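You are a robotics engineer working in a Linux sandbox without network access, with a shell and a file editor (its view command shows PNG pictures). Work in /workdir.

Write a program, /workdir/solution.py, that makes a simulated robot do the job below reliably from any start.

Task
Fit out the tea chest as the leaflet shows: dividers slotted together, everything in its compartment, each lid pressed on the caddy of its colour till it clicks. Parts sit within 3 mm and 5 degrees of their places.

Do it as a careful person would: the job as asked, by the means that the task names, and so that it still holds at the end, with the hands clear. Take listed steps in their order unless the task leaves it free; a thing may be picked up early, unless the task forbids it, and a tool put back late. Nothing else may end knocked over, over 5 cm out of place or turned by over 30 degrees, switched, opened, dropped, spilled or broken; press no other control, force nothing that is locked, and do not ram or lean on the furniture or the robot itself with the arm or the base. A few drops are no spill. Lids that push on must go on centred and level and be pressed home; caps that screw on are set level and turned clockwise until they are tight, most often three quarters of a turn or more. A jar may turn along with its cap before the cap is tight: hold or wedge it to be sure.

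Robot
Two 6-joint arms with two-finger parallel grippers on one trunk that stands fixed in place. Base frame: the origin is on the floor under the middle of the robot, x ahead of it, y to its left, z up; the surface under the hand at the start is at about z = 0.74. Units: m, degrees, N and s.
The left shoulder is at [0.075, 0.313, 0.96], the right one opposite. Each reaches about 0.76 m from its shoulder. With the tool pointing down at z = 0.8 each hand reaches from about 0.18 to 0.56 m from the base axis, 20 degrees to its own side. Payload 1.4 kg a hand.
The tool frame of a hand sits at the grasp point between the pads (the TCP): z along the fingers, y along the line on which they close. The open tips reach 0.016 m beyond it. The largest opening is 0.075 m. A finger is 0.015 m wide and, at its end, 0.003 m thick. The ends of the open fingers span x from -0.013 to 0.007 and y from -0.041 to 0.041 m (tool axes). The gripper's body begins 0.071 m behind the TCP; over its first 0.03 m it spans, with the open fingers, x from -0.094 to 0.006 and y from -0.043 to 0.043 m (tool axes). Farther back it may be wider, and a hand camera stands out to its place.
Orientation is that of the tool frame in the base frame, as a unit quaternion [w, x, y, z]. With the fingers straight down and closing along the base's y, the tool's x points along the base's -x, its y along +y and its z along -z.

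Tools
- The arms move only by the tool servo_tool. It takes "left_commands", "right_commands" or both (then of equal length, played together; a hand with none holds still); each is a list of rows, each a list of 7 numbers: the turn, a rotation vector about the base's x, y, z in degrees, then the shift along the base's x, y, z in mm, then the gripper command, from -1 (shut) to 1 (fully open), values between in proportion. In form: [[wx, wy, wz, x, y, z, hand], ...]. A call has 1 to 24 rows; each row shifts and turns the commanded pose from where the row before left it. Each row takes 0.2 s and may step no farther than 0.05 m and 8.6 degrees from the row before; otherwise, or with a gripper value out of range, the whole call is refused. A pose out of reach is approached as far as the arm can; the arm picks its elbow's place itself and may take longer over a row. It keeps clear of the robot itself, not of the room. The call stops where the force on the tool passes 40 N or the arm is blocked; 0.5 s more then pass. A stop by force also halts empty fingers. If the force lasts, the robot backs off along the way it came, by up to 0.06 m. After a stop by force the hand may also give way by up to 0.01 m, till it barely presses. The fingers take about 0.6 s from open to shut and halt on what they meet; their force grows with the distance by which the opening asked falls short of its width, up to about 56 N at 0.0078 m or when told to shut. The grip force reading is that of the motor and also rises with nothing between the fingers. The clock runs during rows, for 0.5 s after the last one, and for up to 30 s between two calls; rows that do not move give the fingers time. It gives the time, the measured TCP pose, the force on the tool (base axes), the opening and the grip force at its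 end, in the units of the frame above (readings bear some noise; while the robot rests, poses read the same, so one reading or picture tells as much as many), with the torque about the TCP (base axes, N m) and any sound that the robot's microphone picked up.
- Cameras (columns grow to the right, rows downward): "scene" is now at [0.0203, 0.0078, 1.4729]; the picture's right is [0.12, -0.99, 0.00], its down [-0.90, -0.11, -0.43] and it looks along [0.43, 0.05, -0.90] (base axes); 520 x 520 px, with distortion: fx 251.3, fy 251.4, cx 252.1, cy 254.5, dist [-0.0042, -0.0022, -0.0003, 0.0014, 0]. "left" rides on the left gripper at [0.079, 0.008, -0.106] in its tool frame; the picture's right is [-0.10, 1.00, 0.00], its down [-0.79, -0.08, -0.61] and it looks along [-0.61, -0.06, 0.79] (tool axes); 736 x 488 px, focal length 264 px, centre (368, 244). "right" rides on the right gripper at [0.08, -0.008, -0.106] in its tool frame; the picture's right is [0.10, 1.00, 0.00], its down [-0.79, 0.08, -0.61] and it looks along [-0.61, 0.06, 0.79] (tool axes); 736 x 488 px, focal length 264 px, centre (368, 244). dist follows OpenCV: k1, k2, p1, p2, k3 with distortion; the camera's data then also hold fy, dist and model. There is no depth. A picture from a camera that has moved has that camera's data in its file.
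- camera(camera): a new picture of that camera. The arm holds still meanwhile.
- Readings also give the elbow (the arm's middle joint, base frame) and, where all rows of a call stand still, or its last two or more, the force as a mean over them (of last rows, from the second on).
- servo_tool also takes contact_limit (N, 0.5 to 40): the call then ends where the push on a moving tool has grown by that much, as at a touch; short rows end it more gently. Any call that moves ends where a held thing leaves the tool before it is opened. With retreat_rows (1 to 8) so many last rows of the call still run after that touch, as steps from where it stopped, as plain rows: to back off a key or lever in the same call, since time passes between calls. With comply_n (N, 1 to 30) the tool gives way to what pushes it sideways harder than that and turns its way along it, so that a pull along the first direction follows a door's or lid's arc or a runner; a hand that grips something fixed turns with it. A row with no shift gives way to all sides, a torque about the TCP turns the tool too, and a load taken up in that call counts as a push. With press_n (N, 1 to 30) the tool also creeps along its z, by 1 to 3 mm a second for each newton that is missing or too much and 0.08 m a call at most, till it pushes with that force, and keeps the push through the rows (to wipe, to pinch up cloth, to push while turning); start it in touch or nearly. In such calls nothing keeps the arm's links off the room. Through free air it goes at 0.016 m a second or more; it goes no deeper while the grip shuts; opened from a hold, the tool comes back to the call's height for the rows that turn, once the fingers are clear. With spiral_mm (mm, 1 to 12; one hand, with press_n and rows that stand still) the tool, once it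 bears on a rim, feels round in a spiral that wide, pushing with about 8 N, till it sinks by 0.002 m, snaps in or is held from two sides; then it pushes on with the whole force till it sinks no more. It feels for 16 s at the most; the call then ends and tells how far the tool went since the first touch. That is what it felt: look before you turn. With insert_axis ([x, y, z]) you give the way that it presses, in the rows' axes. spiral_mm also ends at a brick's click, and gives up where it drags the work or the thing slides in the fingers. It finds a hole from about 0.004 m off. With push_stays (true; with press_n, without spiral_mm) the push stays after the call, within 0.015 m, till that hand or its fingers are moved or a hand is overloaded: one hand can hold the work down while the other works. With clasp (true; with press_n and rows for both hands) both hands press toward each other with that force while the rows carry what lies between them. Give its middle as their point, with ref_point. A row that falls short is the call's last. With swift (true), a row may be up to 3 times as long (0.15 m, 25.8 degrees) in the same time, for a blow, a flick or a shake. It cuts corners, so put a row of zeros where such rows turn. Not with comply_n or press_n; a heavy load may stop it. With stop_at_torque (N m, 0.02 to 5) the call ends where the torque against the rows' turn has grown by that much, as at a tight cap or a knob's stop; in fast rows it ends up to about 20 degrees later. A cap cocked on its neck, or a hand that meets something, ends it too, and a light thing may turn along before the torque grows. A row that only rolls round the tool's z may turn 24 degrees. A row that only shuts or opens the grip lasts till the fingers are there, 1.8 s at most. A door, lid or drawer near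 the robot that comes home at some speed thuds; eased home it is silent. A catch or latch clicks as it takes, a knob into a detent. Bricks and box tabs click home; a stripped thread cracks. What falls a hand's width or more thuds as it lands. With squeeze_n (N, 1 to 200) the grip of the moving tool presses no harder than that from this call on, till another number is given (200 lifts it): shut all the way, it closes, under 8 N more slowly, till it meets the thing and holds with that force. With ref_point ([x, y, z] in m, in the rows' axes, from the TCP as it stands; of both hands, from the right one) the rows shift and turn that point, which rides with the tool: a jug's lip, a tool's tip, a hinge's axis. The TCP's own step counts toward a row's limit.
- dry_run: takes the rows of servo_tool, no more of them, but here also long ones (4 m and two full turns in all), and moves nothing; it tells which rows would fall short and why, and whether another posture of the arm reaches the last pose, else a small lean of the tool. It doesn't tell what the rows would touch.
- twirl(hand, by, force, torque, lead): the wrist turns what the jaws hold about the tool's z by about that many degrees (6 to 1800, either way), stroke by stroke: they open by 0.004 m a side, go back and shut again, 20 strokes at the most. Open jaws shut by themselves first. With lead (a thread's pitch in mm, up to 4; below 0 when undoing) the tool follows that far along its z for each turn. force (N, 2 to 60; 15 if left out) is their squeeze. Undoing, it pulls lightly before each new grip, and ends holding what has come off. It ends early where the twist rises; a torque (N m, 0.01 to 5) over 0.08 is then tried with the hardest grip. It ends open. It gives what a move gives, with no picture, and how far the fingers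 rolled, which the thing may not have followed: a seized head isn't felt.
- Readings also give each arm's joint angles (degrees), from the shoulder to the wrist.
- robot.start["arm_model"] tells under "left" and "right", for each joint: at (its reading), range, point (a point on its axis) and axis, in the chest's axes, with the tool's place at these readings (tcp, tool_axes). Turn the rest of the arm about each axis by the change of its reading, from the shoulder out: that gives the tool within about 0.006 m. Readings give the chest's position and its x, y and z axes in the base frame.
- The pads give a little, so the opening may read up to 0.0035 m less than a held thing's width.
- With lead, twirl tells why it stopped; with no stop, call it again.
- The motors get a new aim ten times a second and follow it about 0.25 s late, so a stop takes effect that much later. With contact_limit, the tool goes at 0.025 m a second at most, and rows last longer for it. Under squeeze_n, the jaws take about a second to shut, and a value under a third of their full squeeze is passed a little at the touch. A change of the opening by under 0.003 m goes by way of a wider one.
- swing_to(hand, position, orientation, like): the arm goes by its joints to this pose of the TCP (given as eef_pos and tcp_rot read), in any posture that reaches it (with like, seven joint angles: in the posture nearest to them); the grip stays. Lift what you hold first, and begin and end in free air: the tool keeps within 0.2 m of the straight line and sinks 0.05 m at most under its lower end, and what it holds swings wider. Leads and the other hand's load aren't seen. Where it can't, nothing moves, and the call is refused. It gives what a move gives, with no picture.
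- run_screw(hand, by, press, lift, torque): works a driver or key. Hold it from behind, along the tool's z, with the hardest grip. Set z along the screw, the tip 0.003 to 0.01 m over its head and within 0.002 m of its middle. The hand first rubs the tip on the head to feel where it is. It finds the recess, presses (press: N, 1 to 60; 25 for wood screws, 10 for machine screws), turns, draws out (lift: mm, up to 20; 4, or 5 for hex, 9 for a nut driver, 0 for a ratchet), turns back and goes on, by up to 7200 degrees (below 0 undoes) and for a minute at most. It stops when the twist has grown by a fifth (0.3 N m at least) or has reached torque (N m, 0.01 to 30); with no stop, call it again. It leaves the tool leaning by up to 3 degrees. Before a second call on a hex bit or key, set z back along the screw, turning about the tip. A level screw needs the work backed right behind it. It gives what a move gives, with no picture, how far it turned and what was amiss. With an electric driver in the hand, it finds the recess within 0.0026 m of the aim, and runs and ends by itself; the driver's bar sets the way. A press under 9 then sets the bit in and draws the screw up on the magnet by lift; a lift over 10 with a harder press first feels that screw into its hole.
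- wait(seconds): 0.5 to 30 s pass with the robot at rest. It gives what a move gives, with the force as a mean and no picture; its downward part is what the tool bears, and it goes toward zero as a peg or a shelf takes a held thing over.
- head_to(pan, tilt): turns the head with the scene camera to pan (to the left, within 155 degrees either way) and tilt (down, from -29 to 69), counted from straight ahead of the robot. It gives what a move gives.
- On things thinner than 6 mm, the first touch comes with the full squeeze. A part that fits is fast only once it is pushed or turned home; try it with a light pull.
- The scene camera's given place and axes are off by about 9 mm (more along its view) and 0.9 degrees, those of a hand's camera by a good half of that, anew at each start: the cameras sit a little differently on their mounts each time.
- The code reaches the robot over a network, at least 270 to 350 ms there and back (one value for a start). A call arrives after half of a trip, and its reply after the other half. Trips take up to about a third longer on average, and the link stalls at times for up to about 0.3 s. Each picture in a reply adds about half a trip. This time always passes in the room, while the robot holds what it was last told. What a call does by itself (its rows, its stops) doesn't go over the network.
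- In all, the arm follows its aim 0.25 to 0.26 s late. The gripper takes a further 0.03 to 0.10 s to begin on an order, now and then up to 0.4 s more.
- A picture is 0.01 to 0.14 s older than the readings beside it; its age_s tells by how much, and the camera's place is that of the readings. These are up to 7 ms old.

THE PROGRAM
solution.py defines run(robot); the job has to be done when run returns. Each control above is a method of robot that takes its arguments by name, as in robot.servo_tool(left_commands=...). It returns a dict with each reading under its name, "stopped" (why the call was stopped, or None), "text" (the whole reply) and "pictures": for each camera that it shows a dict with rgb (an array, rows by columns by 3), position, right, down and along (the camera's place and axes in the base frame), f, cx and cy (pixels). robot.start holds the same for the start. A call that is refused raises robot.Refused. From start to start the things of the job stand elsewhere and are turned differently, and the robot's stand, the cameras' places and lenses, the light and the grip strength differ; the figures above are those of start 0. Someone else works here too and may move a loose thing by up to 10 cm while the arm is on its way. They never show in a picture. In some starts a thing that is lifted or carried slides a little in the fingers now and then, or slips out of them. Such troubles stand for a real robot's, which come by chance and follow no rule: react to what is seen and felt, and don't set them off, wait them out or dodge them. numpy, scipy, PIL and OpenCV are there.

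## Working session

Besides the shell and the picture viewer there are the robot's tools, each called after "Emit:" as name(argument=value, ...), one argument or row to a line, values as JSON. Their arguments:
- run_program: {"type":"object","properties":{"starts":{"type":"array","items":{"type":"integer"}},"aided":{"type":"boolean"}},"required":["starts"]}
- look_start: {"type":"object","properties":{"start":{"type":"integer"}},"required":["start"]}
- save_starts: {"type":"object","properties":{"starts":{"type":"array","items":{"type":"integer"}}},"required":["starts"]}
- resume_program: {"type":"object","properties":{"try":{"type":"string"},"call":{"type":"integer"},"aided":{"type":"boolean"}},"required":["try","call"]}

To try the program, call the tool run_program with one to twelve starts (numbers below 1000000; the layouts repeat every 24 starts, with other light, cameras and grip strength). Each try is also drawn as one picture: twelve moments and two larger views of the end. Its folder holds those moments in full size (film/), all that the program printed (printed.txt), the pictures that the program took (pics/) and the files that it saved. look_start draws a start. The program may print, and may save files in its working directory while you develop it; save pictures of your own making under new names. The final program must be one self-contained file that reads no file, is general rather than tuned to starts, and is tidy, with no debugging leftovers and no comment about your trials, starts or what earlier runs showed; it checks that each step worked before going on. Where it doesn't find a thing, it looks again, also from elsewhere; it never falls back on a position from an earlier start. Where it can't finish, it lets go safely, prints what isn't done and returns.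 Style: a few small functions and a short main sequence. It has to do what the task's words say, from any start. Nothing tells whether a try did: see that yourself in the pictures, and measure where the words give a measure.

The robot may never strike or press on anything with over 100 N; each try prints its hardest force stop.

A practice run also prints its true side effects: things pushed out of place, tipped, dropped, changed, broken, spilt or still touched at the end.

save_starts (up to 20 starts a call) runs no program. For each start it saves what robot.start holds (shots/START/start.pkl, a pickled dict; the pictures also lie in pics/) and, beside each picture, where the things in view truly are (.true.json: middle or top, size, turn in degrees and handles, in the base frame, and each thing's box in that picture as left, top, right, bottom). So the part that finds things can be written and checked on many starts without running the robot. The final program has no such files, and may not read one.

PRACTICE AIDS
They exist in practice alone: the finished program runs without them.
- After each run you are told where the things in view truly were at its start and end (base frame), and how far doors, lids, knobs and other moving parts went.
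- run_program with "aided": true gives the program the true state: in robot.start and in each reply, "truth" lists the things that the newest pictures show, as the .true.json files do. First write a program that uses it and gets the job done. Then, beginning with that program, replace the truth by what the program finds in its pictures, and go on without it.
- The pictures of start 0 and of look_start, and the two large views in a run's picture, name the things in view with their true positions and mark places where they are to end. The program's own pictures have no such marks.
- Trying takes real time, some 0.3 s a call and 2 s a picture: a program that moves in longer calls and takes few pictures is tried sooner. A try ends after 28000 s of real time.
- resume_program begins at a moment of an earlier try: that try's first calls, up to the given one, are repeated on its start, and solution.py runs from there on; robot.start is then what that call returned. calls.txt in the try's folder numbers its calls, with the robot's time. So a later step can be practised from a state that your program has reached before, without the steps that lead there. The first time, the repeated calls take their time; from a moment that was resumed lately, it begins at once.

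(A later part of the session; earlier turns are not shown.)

```bash
cd /workdir; ls; wc -l src/*; cat mk.sh; cat src/a_geometry.py src/b_shapes.py
```

```text
__pycache__
cal.py
cal2.py
cal3.py
cal4.py
cal5.py
cams.pkl
crop.py
data.py
dev.py
e1.py
e2.py
e3.py
e4.py
ed.py
ev.py
fit0.py
fit2.pkl
kin.py
lagdata.py
layouts.pkl
lg.sh
lib0.py
lids.pkl
m1.py
m2.py
m3.py
m_drag.py
m_rake.py
mk.sh
mksv.py
mock.py
mock2.py
old
path.py
pics
prof.py
rel.py
rp.py
rq.py
runs
sh.py
sheet.py
shots
slips.py
solution.py
src
start0
t1.py
t2.py
t3.py
t4.py
t5.py
t6.py
t7.py
t7all.sh
t8.py
t9.py
ta.py
tb.py
tc.py
td.py
te.py
tf.py
tg.py
th.py
ti.py
tj.py
tk.py
tl.py
tl2.py
tm.py
tm2.py
tn.py
tn2.py
to.py
to2.py
to3.py
tp.py
tq.py
tr.py
ts.py
ts2.py
ts3.py
tt.py
tu.py
tv.py
tv2.py
tw.py
tx.py
v
zdev.py
  168 src/a_geometry.py
  180 src/b_shapes.py
  316 src/c_vision.py
  262 src/d_arm.py
  152 src/e_survey.py
  176 src/f_detect.py
  137 src/g_plan.py
  249 src/h_bench.py
  225 src/i_skills.py
  152 src/z_main.py
 2017 total
# usage: sh mk.sh [main file]
cat src/[a-y]_*.py ${1:-src/z_main.py} zdev.py > solution.py; python3 -m py_compile solution.py
"""Fits out the tea chest: dividers, caddies, lids, then the jars and the carton.

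Lengths are in mm, angles in degrees, and a pose is a 4 x 4 matrix in the base frame.
The arms' readings are only roughly true, so each arm is first calibrated against the
chest, and every grasp and placement is then aimed from pictures of the hand cameras.
"""
import contextlib
import copy
import itertools

import cv2
import numpy as np
from scipy.optimize import least_squares
from scipy.spatial.transform import Rotation

cv2.setNumThreads(1)
X, Y, Z = 0, 1, 2
RANDOM = np.random.default_rng(1)


class Setback(Exception):
    """A step did not work out and has to be planned anew."""


# ---------------------------------------------------------------- geometry

def shift(x=0., y=0., z=0.):
    poses = np.tile(np.eye(4), np.broadcast(x, y, z).shape + (1, 1))
    poses[..., X, 3], poses[..., Y, 3], poses[..., Z, 3] = x, y, z
    return poses


def turn(axis, angle):
    angle = np.radians(angle)
    a, b = (axis + 1) % 3, (axis + 2) % 3
    poses = np.tile(np.eye(4), angle.shape + (1, 1))
    poses[..., a, a] = poses[..., b, b] = np.cos(angle)
    poses[..., b, a], poses[..., a, b] = np.sin(angle), -np.sin(angle)
    return poses


def twist(vector):
    """The pose(s) of a shift and a rotation vector, given as six numbers."""
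    vector = np.array(vector, float)
    poses = shift(*vector[..., :3].T)
    poses[..., :3, :3] = Rotation.from_rotvec(vector[..., 3:], degrees=True).as_matrix()
    return poses


def untwist(pose):
    rotation = Rotation.from_matrix(pose[..., :3, :3]).as_rotvec(degrees=True)
    return np.concatenate([pose[..., :3, 3], rotation], -1)


def inv(pose):
    return np.linalg.inv(pose)


def norm(vectors):
    return np.sqrt(np.einsum("...i,...i", vectors, vectors))


def unit(vectors):
    return vectors / np.maximum(norm(vectors), 1e-9)[..., None]


def place_of(pose):
    return pose[..., :3, 3]


def rotate(pose, vectors):
    return vectors @ np.swapaxes(pose[..., :3, :3], -1, -2)


def apply(pose, points):
    """Points in the frame of one pose, or of each of many, as seen from outside."""
    return rotate(pose, points) + (pose[..., None, :3, 3] if pose.ndim > 2 else pose[:3, 3])


def step_between(a, b):
    """The shift and the rotation vector, in base axes, that lead from pose a to pose b."""
    return np.concatenate([place_of(b) - place_of(a), untwist(b @ inv(a))[..., 3:]], -1)


def stepped(pose, step):
    return shift(*(place_of(pose) + step[:3])) @ twist([0, 0, 0, *step[3:]]) \
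        @ shift(*-place_of(pose)) @ pose


def heading_of(pose):
    return np.degrees(np.arctan2(pose[..., Y, X], pose[..., X, X]))


def lean_of(pose):
    return np.degrees(np.arccos(np.clip(pose[..., Z, Z], -1, 1)))


def grid(*axes):
    """All combinations of the values, as one flat array for each axis."""
    return [values.ravel() for values in np.meshgrid(*axes, indexing="ij")]


def pointing(heading, tilt):
    """The tool's attitude with the fingers tilted from straight down toward a heading."""
    return turn(Z, heading) @ turn(Y, 180. - np.asarray(tilt))


# ---------------------------------------------------------------- kinematics

LOWEST = np.array([-148., -88, 2, -88, 2, -118])
HIGHEST = np.array([173., 118, 175, 88, 178, 118])
UPPER_ARM, FOREARM, WRIST = 264., np.hypot(60, 245), 74.
ELBOW_BEND = np.degrees(np.arctan2(60, 245))
HAND = (44., 0., 166.3)


def shoulder(side):
    return np.array([60., 300. * side, 960.])


def elbow(side, joints):
    q = np.moveaxis(joints, -1, 0)
    return (shift(*shoulder(side)) @ turn(Z, -side * q[0]) @ shift(x=20)
            @ turn(Y, q[1]) @ shift(z=UPPER_ARM) @ turn(Y, q[2]))


def forward(side, joints):
    q = np.moveaxis(joints, -1, 0)
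    return (elbow(side, joints) @ shift(-60, 0, 245) @ turn(Y, q[3]) @ shift(z=WRIST)
            @ turn(X, -side * q[4]) @ turn(Y, q[5]) @ turn(X, 90. * side) @ shift(*HAND))


def skeleton(side, joints):
    """Points inside the forearm and the hand."""
    forearm = np.array([(0., 0, 0)] + [(-60, 0, z) for z in (60, 120, 180, 245)])
    hand = np.array([(-44., 0, -210), (-44, 0, -166), (-44, 0, -125), (60, 0, -112),
                     (-60, 0, -80), (-20, 0, -70), (-5, 0, -15)])
    return np.concatenate([apply(elbow(side, joints), forearm), apply(forward(side, joints), hand)], -2)


def arm_gap(side, joints, other_joints):
    """How near an arm comes to the other one, in each of its postures."""
    return norm(skeleton(side, joints)[..., None, :] - skeleton(-side, other_joints)).min((-1, -2))


def inverse(side, tool):
    """Joint angles for the tool pose(s), and by how many mm the arm could stretch farther."""
    wrist = place_of(tool @ inv(shift(*HAND))) - shoulder(side)
    bearing = np.degrees(np.arctan2(wrist[..., Y], wrist[..., X]))
    m = turn(Z, -bearing) @ tool @ turn(X, -90. * side)
    pitch = np.arctan2(-side * m[..., 0, 1], -side * m[..., 2, 1]) % (2 * np.pi)
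    swing = np.arccos(np.clip(m[..., 1, 1], -1, 1))
    roll = np.arctan2(-side * m[..., 1, 0], side * m[..., 1, 2])
    out = norm(wrist[..., :2]) - 20 - WRIST * np.sin(pitch)
    up = wrist[..., Z] - WRIST * np.cos(pitch)
    span = np.hypot(out, up)
    cosine = (span ** 2 - UPPER_ARM ** 2 - FOREARM ** 2) / (2 * UPPER_ARM * FOREARM)
    bend = np.arccos(np.clip(cosine, -1, 1))
    lift = np.arctan2(out, up) - np.arctan2(FOREARM * np.sin(bend),
                                            UPPER_ARM + FOREARM * np.cos(bend))
    bend += np.radians(ELBOW_BEND)
    rest = np.degrees([lift, bend, pitch - lift - bend, swing, roll])
    return np.stack([-side * bearing, *rest], -1), UPPER_ARM + FOREARM - span


def jacobian(side, joints):
    """The tool's shift and turn for one degree of each joint, as columns."""
    return step_between(forward(side, joints), forward(side, joints + .01 * np.eye(6))).T / .01


# ---------------------------------------------------------------- shapes

# Colours as hue, its spread, and the ranges of saturation and of brightness (table = 1).
COLOURS = {
    "brown": (25, 9, (.17, .8), (.04, .85)), "wood": (44, 6, (.35, 1.15), (.15, 1.6)),
    "green": (136, 22, (.3, 9), (.08, 9)), "yellow": (55, 7, (.85, 9), (.15, 9)),
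    "red": (4, 9, (.55, 9), (.15, 9)), "blue": (211, 16, (.35, 9), (.08, 9)),
    "purple": (280, 18, (.25, 9), (.08, 9)), "pink": (-24, 13, (.2, .75), (.2, 9)),
    "amber": (41, 7, (.95, 9), (.15, 9)), "dark": (0, 999, (-1, .6), (-1, .33)),
    "white": (0, 999, (-1, .2), (.4, 9)), "honey": (39, 6, (.5, 9), (.15, 9)),
    "grey": (0, 999, (-1, .45), (-1, .52)),
}
EDGE_STEP = 3.
CIRCLE = turn(Z, np.arange(0, 360, 8))[:, :3, X]


def samples(points, along, outward, colour):
    """Edge samples as rows: point, direction, the side facing out, and the colour inside."""
    rows = np.empty((len(points), 10))
    rows[:, :3], rows[:, 3:6], rows[:, 6:9] = points, along, outward
    rows[:, 9] = list(COLOURS).index(colour) if colour else -1
    return [rows]


def line(start, end, outward, colour=None, step=EDGE_STEP):
    span = np.subtract(end, start)
    count = int(np.clip(norm(span) / step, 2, 50))
    return samples(start + np.outer((np.arange(count) + .5) / count, span), unit(span), outward, colour)


def box_edges(eye, low, high, colour):
    """The edges of a box that show from the eye; those of its outline bear its colour."""
    corners, edges = np.array([low, high], float), []
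    for along, i, j in itertools.product(range(3), (0, 1), (0, 1)):
        a, b = (along + 1) % 3, (along + 2) % 3
        ends, outward = corners.copy(), np.zeros(3)
        ends[:, a], ends[:, b] = corners[i, a], corners[j, b]
        outward[a], outward[b] = 2 * i - 1, 2 * j - 1
        ray = eye - ends.mean(0)
        widths = (ray * outward)[[a, b]] * (corners[1] - corners[0])[[b, a]] / (ray @ ray)
        if widths.min() > .012:
            edges += line(*ends, outward, step=2 * EDGE_STEP)
        elif widths.max() > 0 > widths.min():
            edges += line(*ends, outward, colour)
    return edges


def rim_edges(eye, radius, height, up, colour, cap=None, flat=True):
    """The circle that ends a cylinder at its top (up = 1) or foot; if flat, an end face shows."""
    points, along = CIRCLE * radius + [0, 0, height], np.cross([0, 0, 1], CIRCLE)
    near = np.sum((eye - points) * CIRCLE, 1) > 0
    if not flat or (eye[Z] - height) * up <= 0:
        return samples(points[near], along[near], (0, 0, up), colour)
    return (samples(points[near], along[near], CIRCLE[near], None if cap == colour else cap)
            + samples(points[~near], along[~near], CIRCLE[~near], cap))


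def wall_edges(eye, radius, low, high, colour):
    """The two straight outlines of a cylinder."""
    if norm(eye[:2]) < 1.2 * radius:
        return []
    edges, spread = [], np.arccos(radius / norm(eye[:2]))
    for angle in np.arctan2(eye[Y], eye[X]) + np.array([spread, -spread]):
        radial = np.array([np.cos(angle), np.sin(angle), 0])
        edges += line(radial * radius + [0, 0, low], radial * radius + [0, 0, high], radial, colour)
    return edges


def chest_edges(eye, colour):
    edges = box_edges(eye, (-64.85, -149, 0), (64.85, 149, 45.2), colour)
    if -65 - eye[X] > .25 * norm(eye) ** 2 / 200:
        corners = np.array([(-65.6, y, z) for y, z in ((-40, 11.6), (40, 11.6), (40, 34.7), (-40, 34.7))])
        for start, end in zip(corners, np.roll(corners, 1, 0)):
            edges += line(start, end, (start + end) / 2 - corners.mean(0), "wood")
    return edges


def long_edges(eye, colour):
    return box_edges(eye, (-141.5, -2, 0), (141.5, 2, 38), colour)


def short_edges(eye, colour):
    return box_edges(eye, (-57.5, -2, 0), (57.5, 2, 38), colour)


def carton_edges(eye, colour):
    return box_edges(eye, (-23.3, -23.3, 0), (23.3, 23.3, 57.8), colour)


def lid_edges(eye, colour):
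    return (wall_edges(eye, 23.75, 0, 15, colour) + rim_edges(eye, 23.7, -.6, -1, colour, colour)
            + rim_edges(eye, 23.15, 15.3, 1, colour, colour))


def tin_edges(eye, colour):
    """A caddy's body, with the label round its waist."""
    return (rim_edges(eye, 22.9, 1.2, -1, colour) + wall_edges(eye, 23, 1, 10, colour)
            + rim_edges(eye, 23, 11.65, 1, colour, flat=False) + wall_edges(eye, 23, 12, 33, None)
            + rim_edges(eye, 23, 33.45, -1, colour, flat=False) + wall_edges(eye, 23, 34, 48, colour))


def caddy_edges(eye, colour):
    return (tin_edges(eye, colour) + rim_edges(eye, 23, 48.8, 1, colour, flat=False)
            + wall_edges(eye, 21.5, 50, 58, None) + rim_edges(eye, 19.65, 59.5, 1, None, "dark"))


def closed_caddy_edges(eye, colour):
    return (tin_edges(eye, colour) + wall_edges(eye, 23.75, 50, 65, colour)
            + rim_edges(eye, 23.15, 65.3, 1, colour, colour))


def jar_edges(eye, colour):
    body, cap, top, label, radius, crown = colour, colour, colour, [], 20.35, (19.85, 57.1)
    if colour == "amber":
        body, cap, top, radius, crown = "honey", "dark", "grey", 20, (19.35, 57.4)
        label = rim_edges(eye, 21.2, 11.9, 1, body, flat=False) + rim_edges(eye, 21.2, 30.2, -1, body, flat=False)
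    return (rim_edges(eye, 21, 1.2, -1, body, body) + wall_edges(eye, 21.2, 1, 11, body) + label
            + wall_edges(eye, 21.2, 12, 30, None) + wall_edges(eye, 21.2, 31, 41, body)
            + rim_edges(eye, radius, 45.3, -1, cap, flat=False) + wall_edges(eye, radius, 46, 56, cap)
            + rim_edges(eye, *crown, 1, top, top))


# Each kind's edges, its size, and whether it is round. Its origin is the middle of its foot.
KINDS = {
    "chest": (chest_edges, (130, 298, 45), False),
    "long divider": (long_edges, (283, 4, 38), False),
    "short divider": (short_edges, (115, 4, 38), False),
    "carton": (carton_edges, (47, 47, 58), False),
    "caddy": (caddy_edges, (46, 46, 60), True),
    "lid": (lid_edges, (48, 48, 16), True),
    "closed caddy": (closed_caddy_edges, (48, 48, 66), True),
    "jar": (jar_edges, (42, 42, 58), True),
}

# A finger's cross-sections: place along the tool's z, back edge along x, thickness.
FINGER = np.array([(16, -3, 2.9), (0, -17, 5.7), (-10.6, -28, 7.6), (-36, -53, 18.3),
                   (-46.5, -71, 22.6), (-58, -94, 23.5), (-70, -94, 24)])
FINGER_FRONT = 6.9
FULL_OPENING = 75.


def finger_sections(opening):
    """The corners of both fingers' cross-sections, as [finger, section, corner, xyz]."""
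    return np.array([[[(x, side * (opening / 2 + y), z)
                       for x in (FINGER_FRONT, back) for y in (0, thickness)]
                      for z, back, thickness in FINGER] for side in (-1, 1)])


def finger_edges(opening):
    """The fingers' outlines as their own camera sees them."""
    edges = []
    for side, finger in zip((-1, 1), finger_sections(opening)):
        edges += line(finger[0, 1], finger[2, 1], (0, side, 0), "dark", 2)
        edges += line(finger[2, 1], finger[4, 1], (0, side, 0), "dark")
        edges += line((-14.5, side * opening / 2, 3), (-46, side * (opening / 2 + 2.2), -28),
                      (0, -side, 0), "dark")
    return edges


def hand_points(opening):
    """Points on the fingers, the gripper's body, the wrist and the camera, in the tool frame."""
    sections = finger_sections(opening)
    tips = [sections[:, 0] + share * (sections[:, 1] - sections[:, 0]) for share in (.3, .6)]
    sections = np.concatenate([np.stack(tips, 1), sections, (sections[:, 2:3] + sections[:, 3:4]) / 2], 1)
    middles = (sections[:, :, :2] + sections[:, :, 2:]) / 2
    body = grid((-94, -44, 7), (-44, 0, 44), (-71, -100))
    wrist = grid((-76, -12), (-32, 32), (-150, -200))
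    camera = grid([66], (-22, 22), (-98, -128)), grid([94], (-22, 0, 22), (-98, -113, -128))
    return np.vstack([sections.reshape(-1, 3), middles.reshape(-1, 3), *map(np.transpose, (body, wrist, *camera))])


def hand_solids(tool, opening):
    """Boxes that hold a hand, to tell what it hides and where another hand cannot go."""
    boxes = [((-44, 0, -86), (51, 45, 17)), ((-44, 0, -170), (34, 34, 70)), ((45, 0, -116), (50, 22, 18))]
    for (tip, _, _), (root, back, thickness) in zip(FINGER[:-1], FINGER[1:]):
        boxes += [(((FINGER_FRONT + back) / 2, side * (opening + thickness) / 2, (tip + root) / 2),
                   ((FINGER_FRONT - back) / 2, thickness / 2, (tip - root) / 2)) for side in (-1, 1)]
    return [(tool @ shift(*at), np.array(half), False) for at, half in boxes]
```

```bash
cd /workdir; cat src/d_arm.py
```

```text
# ---------------------------------------------------------------- arms

TABLE, MAT = 740., 8.
CRUISE = TABLE + 92
# By how many degrees each joint trails its command through friction, and gives under 1 N m.
FRICTION = np.array([.24, .38, .3, .3, .24, .19])
SOFTNESS = np.array([1., 1, 1, 4.2, 4.2, 4.2])
# By how many degrees the base joint trails its motor, whose angle is what is read.
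PLAY = .09
# What may be amiss with an arm: joint offsets, the seat of its hand, the seat of its base.
ERROR_SPREAD = np.array([.8, 1, 1, 4, 3, 4, 1, 1, .7, .3, .3, .2, 10, 2.5, 4, .25, .8, .01])
PARKED = np.array([-25., -22, 112, 78, 90, -25])


def camera_pose(picture):
    pose = shift(*np.multiply(picture["position"], 1000))
    axes = np.transpose([picture[axis] for axis in ("right", "down", "along")])
    pose[:3, :3] = Rotation.from_matrix(axes).as_matrix()
    return pose


def tool_reading(reply, name):
    w, x, y, z = reply[f"{name}_tcp_rot"]
    pose = shift(*np.multiply(reply[f"{name}_eef_pos"], 1000))
    pose[:3, :3] = Rotation.from_quat([x, y, z, w]).as_matrix()
    return pose


def white_of(rgb):
    pixels = rgb[::4, ::4].reshape(-1, 3).astype(float)
    brightness = pixels.sum(1)
    return np.median(pixels[brightness >= np.percentile(brightness, 85)], 0)


class Arm:
    """One arm. Its methods take and give true poses; joint angles are as they are read."""

    def __init__(self, robot, name, side):
        self.robot, self.name, self.side = robot, name, side
        self.error = np.zeros(len(ERROR_SPREAD))
        self.grip, self.load, self.white, self.clicked = 1., None, None, False
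        self.joints, self.tried = inverse(side, tool_reading(robot.start, name))[0], []
        self.take_reading(robot.start)
        self.aim, self.command, self.drift = self.joints, self.joints, np.zeros(6)
        self.given_mount = inv(forward(side, self.joints)) @ camera_pose(robot.start["pictures"][name])
        self.mount = self.given_mount

    def take_reading(self, reply):
        self.opening = reply[f"{self.name}_grip_width"] * 1000
        self.reply = reply
        self.follow(tool_reading(reply, self.name))

    def follow(self, reading):
        """Takes the joint angles, and the place of the load, from a tool pose as it is read."""
        joints = inverse(self.side, reading)[0]
        self.lag = np.clip(joints[0] - self.joints[0], -PLAY, PLAY)
        self.joints = joints - [self.lag, 0, 0, 0, 0, 0]
        if self.load:
            self.load[0].pose = self.tool @ self.load[1]

    @staticmethod
    def joint_errors(joints, error):
        """By how much the joints truly differ from their readings: offsets, and sag."""
        out = np.sin(np.radians(np.cumsum(joints[..., 1:4], -1) - [0, ELBOW_BEND, 0]))
        return error[:6] + out @ [[0, .57, 0, 0, 0, 0], [0, .3, .15, 0, 0, 0], [0, 0, .1, .7, 0, 0]]

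    def base_error(self, error):
        return shift(*shoulder(self.side)) @ twist(error[12:]) @ shift(*-shoulder(self.side))

    def tool_at(self, joints, error=None):
        error = self.error if error is None else error
        true = joints + self.joint_errors(joints, error)
        return self.base_error(error) @ forward(self.side, true) @ twist(error[6:12])

    @property
    def tool(self):
        return self.tool_at(self.joints)

    def joints_for(self, tool):
        """The joint readings for the pose(s), and the margin left to the arm's limits."""
        tool = inv(self.base_error(self.error)) @ tool @ inv(twist(self.error[6:12]))
        true, slack = inverse(self.side, tool)
        joints = true - self.joint_errors(true - self.joint_errors(true, self.error), self.error)
        room = np.minimum(joints - LOWEST, HIGHEST - joints).min(-1) - 3
        return joints, np.minimum(np.minimum(room, slack - 2), joints[..., 2] - ELBOW_BEND - 6)

    def drawn_in(self, tool, margin=0):
        """The pose, drawn toward the shoulder as far as it takes to reach it with the margin."""
        inward = unit((shoulder(self.side) - place_of(tool)) * [1, 1, 0])
        poses = shift(*np.outer(inward, np.arange(0, 150, 2))) @ tool
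        margins = self.joints_for(poses)[1]
        return poses[np.argmax(margins > (margin if margins.max() > margin else 0))]

    def staleness(self, tools):
        """How much each of the poses is like one that has been tried for the same part."""
        return sum(np.exp(-norm(step_between(tools, tried) / [40, 40, 40, 25, 25, 25]) ** 2) for tried in self.tried)

    def points(self):
        """Points on the hand and on what it holds, in the tool frame."""
        points = hand_points(self.opening)
        if self.load:
            thing, hold = self.load
            points = np.vstack([points, thing.corners(hold)])
        return points

    def bottom(self, tool):
        return apply(tool, self.points())[..., Z].min(-1)

    def send(self, path):
        """Commands a list of joint angles, and makes sure of the load."""
        path = [self.command, *path]
        path = [self.command] + [row for a, b in zip(path, path[1:]) for row in self.swing(a, b, 48, 8.4)]
        poses = forward(self.side, np.array(path))
        rows = [[*map(float, step[3:]), *map(float, step[:3]), self.grip]
                for step in step_between(poses[:-1], poses[1:])]
        for first in range(0, len(rows), 24):
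            try:
                reply = self.robot.servo_tool(**{f"{self.name}_commands": rows[first:first + 24]})
            except self.robot.Refused as refusal:
                self.rebase()
                raise Setback(f"a move of the {self.name} arm was refused: {refusal}")
            self.take_reading(reply)
            self.command = path[min(first + 24, len(rows))]
            self.clicked |= "snap" in reply["text"] or "click" in reply["text"]
            trouble = reply["stopped"] or "out of reach" in reply["text"] and "out of reach"
            if trouble:
                self.rebase()
            if self.load and self.opening < .7 * self.load[0].size[Y] - 1.5:
                thing, self.load = self.load[0], None
                raise thing.lose("has slipped out")
            if trouble:
                raise Setback(f"the {self.name} arm fell short: {trouble}")

    def rebase(self):
        """Lets the place where the arm has come to rest count as its aim."""
        self.aim, self.command = self.joints, self.joints + self.drift

    def push(self, path):
        """Leads the joints along a path, each commanded ahead by what friction holds back."""
        commands = []
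        for joints in path:
            self.drift = np.clip(self.drift + 8 * (joints - self.aim), -FRICTION, FRICTION)
            self.aim = joints
            commands.append(joints + self.drift)
        self.send(commands + commands[-1:])

    def move(self, path):
        """Follows a path through free air."""
        self.push(path)
        if norm(place_of(self.tool) - place_of(self.tool_at(self.aim))) > 12:
            self.push([self.aim])
        miss = step_between(self.tool, self.tool_at(self.aim))
        LOG('  move', self.name, len(path), 'miss', -miss, 'F', self.reply[f'{self.name}_force'])
        self.rebase()
        if norm(miss[:3]) > 35:
            raise Setback(f"the {self.name} arm did not get where it was sent")

    def swing(self, start, end, pace=36., turning=7.):
        """Rows that lead by the joints from start to end."""
        for count in itertools.count(1):
            path = np.linspace(start, end, count + 1)
            poses = forward(self.side, path)
            steps = step_between(poses[:-1], poses[1:])
            if norm(steps[:, :3]).max() <= pace and norm(steps[:, 3:]).max() <= turning:
                return list(path[1:])

    def line(self, start, goal, pace):
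        """Rows that lead straight from the joint angles at start to the goal pose."""
        pose = self.tool_at(start)
        step = step_between(pose, goal)
        count = int(max(norm(step[:3]) / pace, norm(step[3:]) / min(6, pace / 2))) + 1
        path = [start]
        for k in range(1, count + 1):
            path += self.swing(path[-1], self.joints_for(self.drawn_in(stepped(pose, step * k / count)))[0])
        return path[1:]

    def raised(self, tool, height):
        return self.drawn_in(shift(z=max(0, height - self.bottom(tool))) @ tool, 6)

    def route(self, goal):
        """Rows that lead up, over all that stands on the table, and down to the goal."""
        for height in CRUISE + np.arange(0, 120, 15):
            up, over = (self.raised(pose, height) for pose in (self.tool_at(self.aim), goal))
            across = self.swing(self.joints_for(up)[0], self.joints_for(over)[0])
            if self.bottom(self.tool_at(np.array(across))).min() > CRUISE - 4:
                break
        rise = self.line(self.aim, up, 25)
        rise += rise[-1:] * (len(rise) > 1)
        descent = self.line(across[-1], goal, 20)
        return rise + across + across[-1:] * (len(descent) > 1) + descent

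    def travel(self, goal):
        self.move(self.route(goal))

    def slide(self, goal, pace=12.):
        self.move(self.line(self.aim, goal, pace))

    def rise(self):
        """Draws the hand straight up, clear of all that stands on the table."""
        if self.bottom(self.tool) < CRUISE - 10:
            self.move(self.line(self.aim, self.raised(self.tool, CRUISE), 10))

    def settle(self, goal, within=.7, tries=6):
        """Nudges the load, or else the fingertips, to the goal; the height may be less exact."""
        points = self.load[0].corners(self.load[1]) if self.load else np.array([[0, 0, 16.]])
        lead = self.joints.copy()
        for _ in range(tries):
            miss = apply(goal, points) - apply(self.tool, points)
            if (np.maximum(norm(miss[:, :2]), abs(miss[:, Z]) - 1.3) < within + norm(points) / 200).all():
                break
            aim = self.drawn_in(shift(z=-np.clip(miss[:, Z].mean(), -.7, .7)) @ goal)
            nudge = .8 * (self.joints_for(aim)[0] - self.joints)
            lead += nudge
            nudge[0] += .8 * (np.clip(5 * nudge[0], -PLAY, PLAY) - self.lag)
            self.send([self.command + nudge])
            held_up = norm(jacobian(self.side, self.joints)[:3] @ (lead - self.joints)) > 14
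            if held_up:
                self.send([self.command + self.joints - lead])
            self.drift = np.clip(self.command - self.joints, -FRICTION, FRICTION)
            self.rebase()
            LOG('    nudge', step_between(goal, self.tool))
            if held_up:
                raise Setback(f"something holds the {self.name} hand up")

    def lean(self, goal, pace):
        """Aims at a goal that something may be in the way of."""
        self.push(self.line(self.aim, goal, pace))
        LOG('  lean', self.name, 'miss', step_between(goal, self.tool), 'F', self.reply[f'{self.name}_force'], self.reply[f'{self.name}_wrist_torque'])

    def press(self, force):
        """Pushes straight down with the force, till the next move."""
        give = SOFTNESS * np.degrees(jacobian(self.side, self.joints)[Z]) * -force / 1000
        self.send([*np.linspace(self.command, self.aim + self.drift + give, 7)[[1, 2, 3, 4, 5, 6, 6, 6]]])
        LOG('  press', force, 'miss', step_between(self.tool_at(self.aim), self.tool), 'F', self.reply[f'{self.name}_force'], self.clicked)

    def park(self):
        if abs(self.joints - PARKED).max() > 3:
            self.travel(self.tool_at(PARKED))

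    def holding(self, pose):
        """The tool pose at which the load has the given pose."""
        return pose @ inv(self.load[1])

        """The opening that the fingers take with the next move."""
        self.grip = float(np.clip(2 * opening / FULL_OPENING - 1, -1, 1))

    def grip_now(self, opening):
        self.set_grip(opening)
        self.push([self.aim])

    def look(self):
        picture = self.robot.camera(camera=self.name)["pictures"][self.name]
        self.follow(camera_pose(picture) @ inv(self.given_mount))
        if self.white is None:
            self.white = white_of(picture["rgb"])
        view = View(picture, self.tool @ self.mount, self.white)
        view.cover(self.tool, self.opening)
        view.arm, view.joints = self, self.joints
        return view
```

```bash
cd /workdir; cat src/g_plan.py
```

```text
# ---------------------------------------------------------------- planning grips

# How far beyond the TCP the middle of a thing is held, and what speaks against holding it farther out.
PINCH, SHALLOW_PINCHES = 8., {13: 5, 19: 11, 22: 14, 25: 18, 27: 25}
# For each kind: the height of the fingertips over its foot, and the places along it to grip.
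GRIPS = {"long divider": (22, (0, -56, -112)), "short divider": (22, (-29,)), "carton": (42, (0,)),
         "caddy": (41, (0,)), "closed caddy": (51, (0,)), "jar": (43, (0,)), "lid": (2.5, (0,))}
PICK_GAP, RELEASE_GAP, RAKE_GAP = 18., 7., 7.
RELAY_COST = 4.
BODY_FRONT, ARM_GAP, FAR_OFF = 170., 180., 670.


def ways_to_hold(thing):
    """Tool poses in the thing's frame, and what speaks against each.

    A thing is held by its top, or by the very fingertips if it is far off, or by its side.
    """
    def by_top(tilts, pinch, height, along=0):
        attitudes = pointing(0, tilts) @ shift(z=-pinch)
        tips = apply(attitudes, finger_sections(0)[0, 0])[..., Z].min(1)
        return shift(x=along, z=height - tips) @ attitudes

    height, places = GRIPS[thing.kind]
    tilts = np.arange(-40, 71, 5)
    # Tilted backward, the hand's camera looks straight down on the load, which hides how it leans.
    blindness = 6 * ramp(tilts, -5, -20) * (thing.size[Z] > 50)
    groups = [(by_top(tilts, PINCH, height, along), rank + blindness) for rank, along in enumerate(places)]
    if "divider" not in thing.kind:
        tilts, farthest = (np.arange(48, 57), 19) if thing.kind == "lid" else (np.arange(58, 75, 2), 27)
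        groups += [(by_top(tilts, pinch, thing.size[Z] - 8), cost)
                   for pinch, cost in SHALLOW_PINCHES.items() if pinch <= farthest]
    if "divider" not in thing.kind and lean_of(thing.pose) > 45:
        groups += [(shift(z=thing.size[Z] * .58) @ pointing(0, np.arange(-175, 180, 10)) @ shift(z=-PINCH - 3), 0)]
    return (np.concatenate([ways for ways, _ in groups]),
            np.concatenate([np.broadcast_to(costs, len(ways)) for ways, costs in groups]))


def spun(thing, pose):
    """The poses in which the thing looks the same; of a round one, the first has a level y."""
    if not thing.round:
        return pose @ turn(Z, np.arange(0, 360, 90 if thing.size[X] == thing.size[Y] else 180))
    level = np.degrees(np.arctan2(pose[Z, Y], pose[Z, X]))
    return pose @ turn(Z, level + np.arange(0, 360, 10))


def tool_costs(bench, arm, thing, pose, tools, leeway=0):
    """How awkward each tool pose is for holding the thing at the pose.

    The cost is endless where the arm does not reach or the hand would touch something.
    """
    points = hand_points(thing.size[Y] + bench.gap_at(pose))
    allowance = 5 * ramp(points[:, Z], -15, -70) - leeway
    low, high = (BODY_FRONT, bench.bounds[0, Y] - 150, min(thing.bottom(pose), TABLE + 10)), bench.bounds[1]
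    costs = np.full(tools.shape[:-2], np.inf)
    joints, margins = arm.joints_for(tools)
    usable = (margins > -leeway) & (apply(tools, points[::5])[..., Z].min(-1) > low[Z] - leeway)
    usable[usable] = arm_gap(arm.side, joints[usable], PARKED) > ARM_GAP - 5 * leeway
    if usable.any():
        points = apply(tools[usable], points)
        near = [solid for solid in bench.solids(thing) if distances(place_of(pose), [solid]) < 260]
        x, y, z = np.moveaxis(points, -1, 0)
        room = np.minimum.reduce([high[X] - x, x - low[X], high[Y] - y, y - low[Y], 3 * (z - low[Z])])
        room[z < CRUISE] = np.minimum(room[z < CRUISE], distances(points[z < CRUISE], near))
        room = (room - allowance).min(-1)
        margins = np.minimum(margins[usable], arm.joints_for(shift(z=45) @ tools[usable])[1]).clip(-2)
        costs[usable] = (np.where(room > 0, 8 * np.exp(-room / 2.5), np.inf) + 8 * np.exp(-margins / 5)
                         + ((180 - lean_of(tools[usable])) / 40) ** 2 + abs(joints[usable][:, 5]) / 300
                         + 1.5 * arm.staleness(tools[usable]))
    return costs


def grip_costs(bench, arm, thing, pose, ways):
    """For each way to hold the thing at the pose: the best tool pose, and its cost."""
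    tools = spun(thing, pose) @ ways[:, None]
    costs = tool_costs(bench, arm, thing, pose, tools)
    return tools[np.arange(len(ways)), costs.argmin(1)], costs.min(1)


def stops_for(bench, thing):
    """Poses in which the thing may be put down: on the strip in front of the chest, or in its rack."""
    if "divider" in thing.kind:
        return [] if thing.taken_at is None else [thing.taken_at]
    spots = apply(bench.chest.pose, np.transpose(grid((-175, -125), np.arange(-130, 131, 65), [20])))
    spots = spots[(distances(spots, bench.solids(thing)) > 45) & (spots[:, X] > bench.bounds[0, X] + 40)]
    places = [(spot, rest) for spot in spots for rest in rests(thing, False)]
    if lean_of(thing.pose) > 45:
        places += [(spot, rest) for spot in spots[1:4] for rest in rests(thing, True)[:12]]
    return [shift(*spot[:2], TABLE + height) @ attitude @ shift(z=-thing.size[Z] / 2)
            for spot, (attitude, height) in places]


def rake_start(bench, arm, rake, lid):
    """Where a rake is to begin: beside the lid, and as far beyond it as the arm reaches."""
    x, y, _ = place_of(lid.pose) - shoulder(arm.side)
    angles = np.outer((45, 55, 62, 68, 73), (-1, 1)).ravel()
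    starts = (shift(*lid.pose[:2, 3], lid.bottom(lid.pose) + 7)
              @ turn(Z, np.degrees(np.arctan2(y, x)) + angles) @ shift(x=RAKE_GAP + (lid.size[X] + rake.size[X]) / 2))
    ways, penalties = ways_to_hold(rake)
    costs = [min(grip_costs(bench, arm, rake, start, ways)[1] + penalties) for start in starts]
    return starts[np.argmin(costs + .6 * abs(angles))]


class Plan:
    """How a thing best gets to its goal: at once, or by way of stops on the table."""

    def __init__(self, bench, thing, goal):
        self.bench, self.thing = bench, thing
        self.ways, self.penalties = ways_to_hold(thing)
        self.poses = [goal] + stops_for(bench, thing)
        costs = np.array([[self.putting(arm, k, self.ways)[1] + self.penalties for arm in bench.arms]
                          for k in range(len(self.poses))])
        self.remaining = np.array([0] + [np.inf] * (len(costs) - 1))
        for _ in range(4):
            self.onward = (costs + self.remaining[:, None, None]).min(0)
            self.remaining[1:] = RELAY_COST + (costs[1:] + self.onward).min((1, 2))

    def putting(self, arm, k, ways):
        tools, costs = grip_costs(self.bench, arm, self.thing, self.poses[k], ways)
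        if k == 0:
            costs = 2 * costs + np.interp(180 - lean_of(tools), (30, 45, 55), (0, 7.5, 40))
        return tools, costs

    def taking(self, arm):
        """What it costs to begin with this arm, the way to hold the thing, and the tool pose."""
        tools, costs = grip_costs(self.bench, arm, self.thing, self.thing.pose, self.ways)
        costs += self.penalties + self.onward[self.bench.arms.index(arm)]
        return costs.min(), self.ways[costs.argmin()], tools[costs.argmin()]

    def destination(self, arm):
        """Where the arm had best put the thing as it now holds it, and whether that is the goal."""
        options = [self.putting(arm, k, inv(arm.load[1])[None]) for k in range(len(self.poses))]
        costs = np.array([cost[0] for _, cost in options]) + np.minimum(self.remaining, 99)
        if np.isinf(costs.min()):
            raise Setback(f"the {arm.name} hand has no way to put the {self.thing} down")
        return options[costs.argmin()][0][0] @ arm.load[1], costs.argmin() == 0
```

```bash
cd /workdir; cat src/h_bench.py
```

```text
# ---------------------------------------------------------------- the bench

FLOOR, DEPTH, LID_SEAT = 8., 37.7, 50.
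IN_PLANE = np.array([1, 0, 1, 0, 1, 0])
TEAS = ("green", "yellow", "red", "blue", "purple")
ROW = (112, 56, 0, -56, -112)
# The leaflet, in its order: what goes where in the chest.
LEAFLET = (
    [("long divider", "wood", shift(z=FLOOR) @ turn(Z, 90))]
    + [("short divider", "wood", shift(0, y, FLOOR)) for y in (-84, -28, 28, 84)]
    + [("caddy", tea, shift(28, y, FLOOR)) for tea, y in zip(TEAS, ROW)]
    + [("lid", tea, shift(28, y, FLOOR + LID_SEAT)) for tea, y in zip(TEAS, ROW)]
    + [("carton", "pink", shift(-28, 0, FLOOR))]
    + [("jar", colour, shift(-28, y, FLOOR))
       for colour, y in (("amber", -112), ("white", -56), ("white", 56), ("amber", 112))])


class Slot:
    """A place in the chest, and the part that has been put there."""

    def __init__(self, kind, colour, place):
        self.kind, self.colour, self.place, self.part = kind, colour, place, None
        self.tolerance, self.steps_left, self.blocked = 2., 26, False

    def __str__(self):
        return f"{self.colour} {self.kind} at y = {self.place[Y, 3]:.0f} mm"

    def suits(self, part):
        return (part.kind, part.colour) == (self.kind, self.colour)

    def filled(self):
        return self.part is not None and self.part.stowed

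    def miss(self, chest):
        """How far the part is off its place, in mm; a degree counts as 0.6 mm."""
        off = inv(chest.pose @ self.place) @ self.part.pose
        heading = 0 if self.part.round else abs((heading_of(off) + 45) % 90 - 45)
        return max(norm(place_of(off)), .6 * lean_of(off), .6 * heading)

    def done(self, chest):
        """Whether the part sits well enough. A caddy is centred when it gets its lid."""
        return self.filled() and self.miss(chest) < min(self.tolerance, 3) + 3 * (self.kind == "caddy")


class Bench:
    """The arms, and what is known of the table: the chest, the parts, and their slots."""

    def __init__(self, robot):
        self.arms = [Arm(robot, "left", 1), Arm(robot, "right", -1)]
        self.slots = [Slot(*entry) for entry in LEAFLET]
        self.parts = [Thing(kind, colour) for kind, colour, _ in LEAFLET]
        self.robot, self.chest, self.bounds, self.chest_lost = robot, None, None, False

    def get_to_know(self):
        """Calibrates the arms, and finds the chest, the table's edges and the parts."""
        for arm in self.arms:
            arm.park()
        self.chest = find_chest(self.robot)
        views = survey(self.arms, self.chest, table_spots(self.chest), calibrate(self.arms, self.chest))
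        self.bounds = table_bounds(views, self.chest)
        detect(views, [self.chest] + self.parts, self.parts, table_floor(self.bounds))
        LOG('bounds', self.bounds - place_of(self.chest.pose), 'missing', [str(part) for part in self.parts if part.pose is None])

    def clear_view(self):
        for arm in self.arms:
            arm.rise()
            if not arm.load:
                arm.set_grip(FULL_OPENING)
            arm.park()

    def search(self, thing):
        """Looks for a thing around where it was last seen, or else for all loose ones anew."""
        spots, floors = table_spots(self.chest), table_floor(self.bounds)
        wanted = [part for part in self.parts if part.pose is None]
        if thing.searches > 1 or thing.last_seen is not None and self.over_chest(thing.last_seen):
            floors = np.vstack([floors, chest_floors(self.chest)])
        if thing.last_seen is not None and thing.searches % 2 == 0:
            spots = spots[norm((spots - thing.last_seen)[:, :2]) < 140]
            floors = floors[norm((floors - thing.last_seen)[:, :2]) < 220]
        else:
            wanted = [part for part in self.parts if not part.stowed]
        thing.searches += 1
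        self.clear_view()
        views = survey(self.arms, self.chest, spots)
        for part in wanted:
            part.pose = None
        detect(views, [self.chest] + self.parts, wanted, floors)
        LOG('search', thing, None if thing.pose is None else untwist(thing.pose))
        if thing.pose is None:
            raise Setback(f"the {thing} is not to be seen")

    def search_chest(self):
        self.clear_view()
        self.set_chest(find_chest(self.robot).pose)
        self.chest_lost = False

    def other(self, arm):
        return self.arms[arm is self.arms[0]]

    def part(self, kind, colour):
        return next(part for part in self.parts if (part.kind, part.colour) == (kind, colour))

    def ready(self, slot):
        """Whether the earlier steps that the slot builds on are done."""
        return all(other.filled() for other in self.slots[:self.slots.index(slot)]
                   if "divider" in other.kind or slot.kind == "lid" and other.colour == slot.colour)

    def join(self, slot, arm):
        """Notes that the lid in the arm's fingers and its caddy are one thing from now on."""
        lid, caddy, lower = slot.part, self.part("caddy", slot.colour), shift(z=-LID_SEAT)
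        closed = Thing("closed caddy", slot.colour, lid.pose @ lower)
        closed.taken_at, arm.load = closed.pose, (closed, arm.load[1] @ lower)
        slot.kind, slot.place, slot.part = closed.kind, slot.place @ lower, closed
        self.parts = [part for part in self.parts if part not in (lid, caddy)] + [closed]
        self.slots = [other for other in self.slots if other.part is not caddy]

    def solids(self, *but):
        return solids_of([self.chest] + self.parts, but)

    def screens(self, view, *but):
        """All that may hide something from a hand's camera, the other hand included."""
        other = self.other(view.arm)
        return self.solids(*but) + hand_solids(other.tool, other.opening)

    def over_chest(self, point):
        return (abs(apply(inv(self.chest.pose), point))[:2] < self.chest.size[:2] / 2).all()

    def gap_at(self, pose):
        """By how much the fingers may open wider than a thing at the pose."""
        return RELEASE_GAP if self.over_chest(place_of(pose)) else PICK_GAP

    def set_chest(self, pose):
        for part in self.parts:
            if part.stowed:
                part.pose = pose @ inv(self.chest.pose) @ part.pose
        self.chest.pose = pose

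    def dividers(self):
        return [part for part in self.parts if part.stowed and "divider" in part.kind]

    def chest_edges(self, eye):
        """The edges of the chest, and the far top edges of the dividers in it."""
        edges = self.chest.edges(eye)
        for part in self.dividers():
            seat = inv(self.chest.pose) @ part.pose
            away = -np.sign(apply(inv(seat), eye)[Y])
            ends = apply(seat, np.array([(x * part.size[X], 2 * away, part.size[Z]) for x in (-.47, .47)]))
            edges += line(*ends, seat[:3, Y] * away, part.colour)
        return edges

    def chest_in(self, view):
        """The chest's pose as the picture shows it."""
        start = shift(*self.chest.pose[:2, 3], TABLE) @ turn(Z, heading_of(self.chest.pose))
        screens = self.screens(view, self.chest, *self.dividers())
        for slack in (4, 12, 30):
            fit = Fit(view, self.chest_edges, start, start, (slack, slack, 2.5, .6, .6, slack / 4), screens)
            LOG('  chest', view.arm.name, fit.offset, 'q', fit.quality, 'shown', fit.shown, norm(fit.spread.T))
            SHOW(view, fit, 'chest')
            if fit.quality > .6:
                return fit.pose
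        self.chest_lost = True
        raise Setback("the chest is not where it was")

    def look_at_chest(self, arm):
        view = arm.look()
        self.set_chest(self.chest_in(view))
        return view

    def standing(self, view, part):
        """Fits a part that stands on the chest's floor."""
        seat = inv(self.chest.pose) @ part.pose
        start = self.chest.pose @ shift(*seat[:2, 3], FLOOR) @ turn(Z, heading_of(seat))
        fit = Fit(view, part.edges, start, start, (2.5, 2.5, .3, .1, .1, 3), self.screens(view, part))
        LOG('  standing', part, untwist(inv(self.chest.pose) @ fit.pose), 'q', fit.support, fit.tint, 'shown', fit.shown)
        SHOW(view, fit, str(part))
        return fit

    def check(self, view, part):
        """Takes from a picture where a part stands in the chest. Tells whether it shows."""
        fit = self.standing(view, part)
        if fit.found():
            part.pose = fit.pose
        TRUTH('stowed', self, part)
        return fit.found()

    def measure_standing(self, arm):
        """Takes from a picture how the load sits in the fingers while it stands in the chest."""
        thing = arm.load[0]
        self.check(self.look_at_chest(arm), thing)
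        arm.load = thing, inv(arm.tool) @ thing.pose

    def review(self):
        """Looks from several sides at where the parts stand in the chest."""
        sightings = {part: [] for part in self.parts if part.stowed and part not in self.dividers()}
        self.clear_view()
        for view in survey(self.arms, self.chest, self.chest.corners()):
            self.set_chest(self.chest_in(view))
            for part, seen in sightings.items():
                fit = self.standing(view, part)
                if fit.found():
                    seen.append((untwist(inv(part.pose) @ fit.pose), (fit.shown * fit.support) ** 2))
        for part, seen in sightings.items():
            if seen:
                offsets, weights = zip(*seen)
                part.pose = part.pose @ twist(np.average(offsets, 0, weights))
                TRUTH('review', self, part)
            else:
                part.lose("is not in its compartment")

    def sight(self, arm, thing, slack, height):
        """Takes a thing's pose from a new picture."""
        view = self.look_at_chest(arm) if self.over_chest(place_of(thing.pose)) else arm.look()
        if thing.stowed:
            self.check(view, thing)
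            return
        fit = refit(view, thing, thing.pose, slack, self.screens(view, thing), height)
        LOG('  sight', thing, step_between(thing.pose, fit.pose), 'q', fit.support, fit.tint, 'shown', fit.shown, norm(fit.spread.T))
        SHOW(view, fit, str(thing))
        if not fit.found():
            raise thing.lose("is not where it was")
        thing.pose = fit.pose

    def measure(self, arm, watcher=None):
        """Takes from pictures where the chest is, and how the arm's load sits in its fingers.

        A watcher's side view adds how the load has slid and turned between the pads.
        """
        view, thing = self.look_at_chest(arm), arm.load[0]
        start, pinch = arm.tool @ twist(untwist(arm.load[1]) * IN_PLANE), arm.tool @ shift(z=PINCH)
        if watcher:
            side = watcher.look()
            side.pose = self.chest.pose @ inv(self.chest_in(side)) @ side.pose
        for spread in ((3, .7, 3, .6, 4, .6), (8, 1, 8, 1, 12, 1)):
            fit = Fit(view.uncovered(), thing.edges, start, pinch, spread,
                      self.screens(view, thing) + hand_solids(arm.tool, arm.opening))
            LOG('  load', thing, fit.offset, 'q', fit.support, fit.tint, 'shown', fit.shown, norm(fit.spread.T))
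            SHOW(view, fit, 'load')
            if watcher:
                fit = Fit(side, thing.edges, fit.pose if fit.found() else start, pinch,
                          spread * IN_PLANE + .01, self.screens(side, thing))
                LOG('  side', thing, fit.offset, 'q', fit.support, fit.tint, 'shown', fit.shown, norm(fit.spread.T))
                SHOW(side, fit, 'load')
            if fit.found():
                thing.pose, arm.load = fit.pose, (thing, inv(arm.tool) @ fit.pose)
                TRUTH('held', self, thing)
                return view
        raise Setback(f"the {thing} is not to be seen in the fingers")
```

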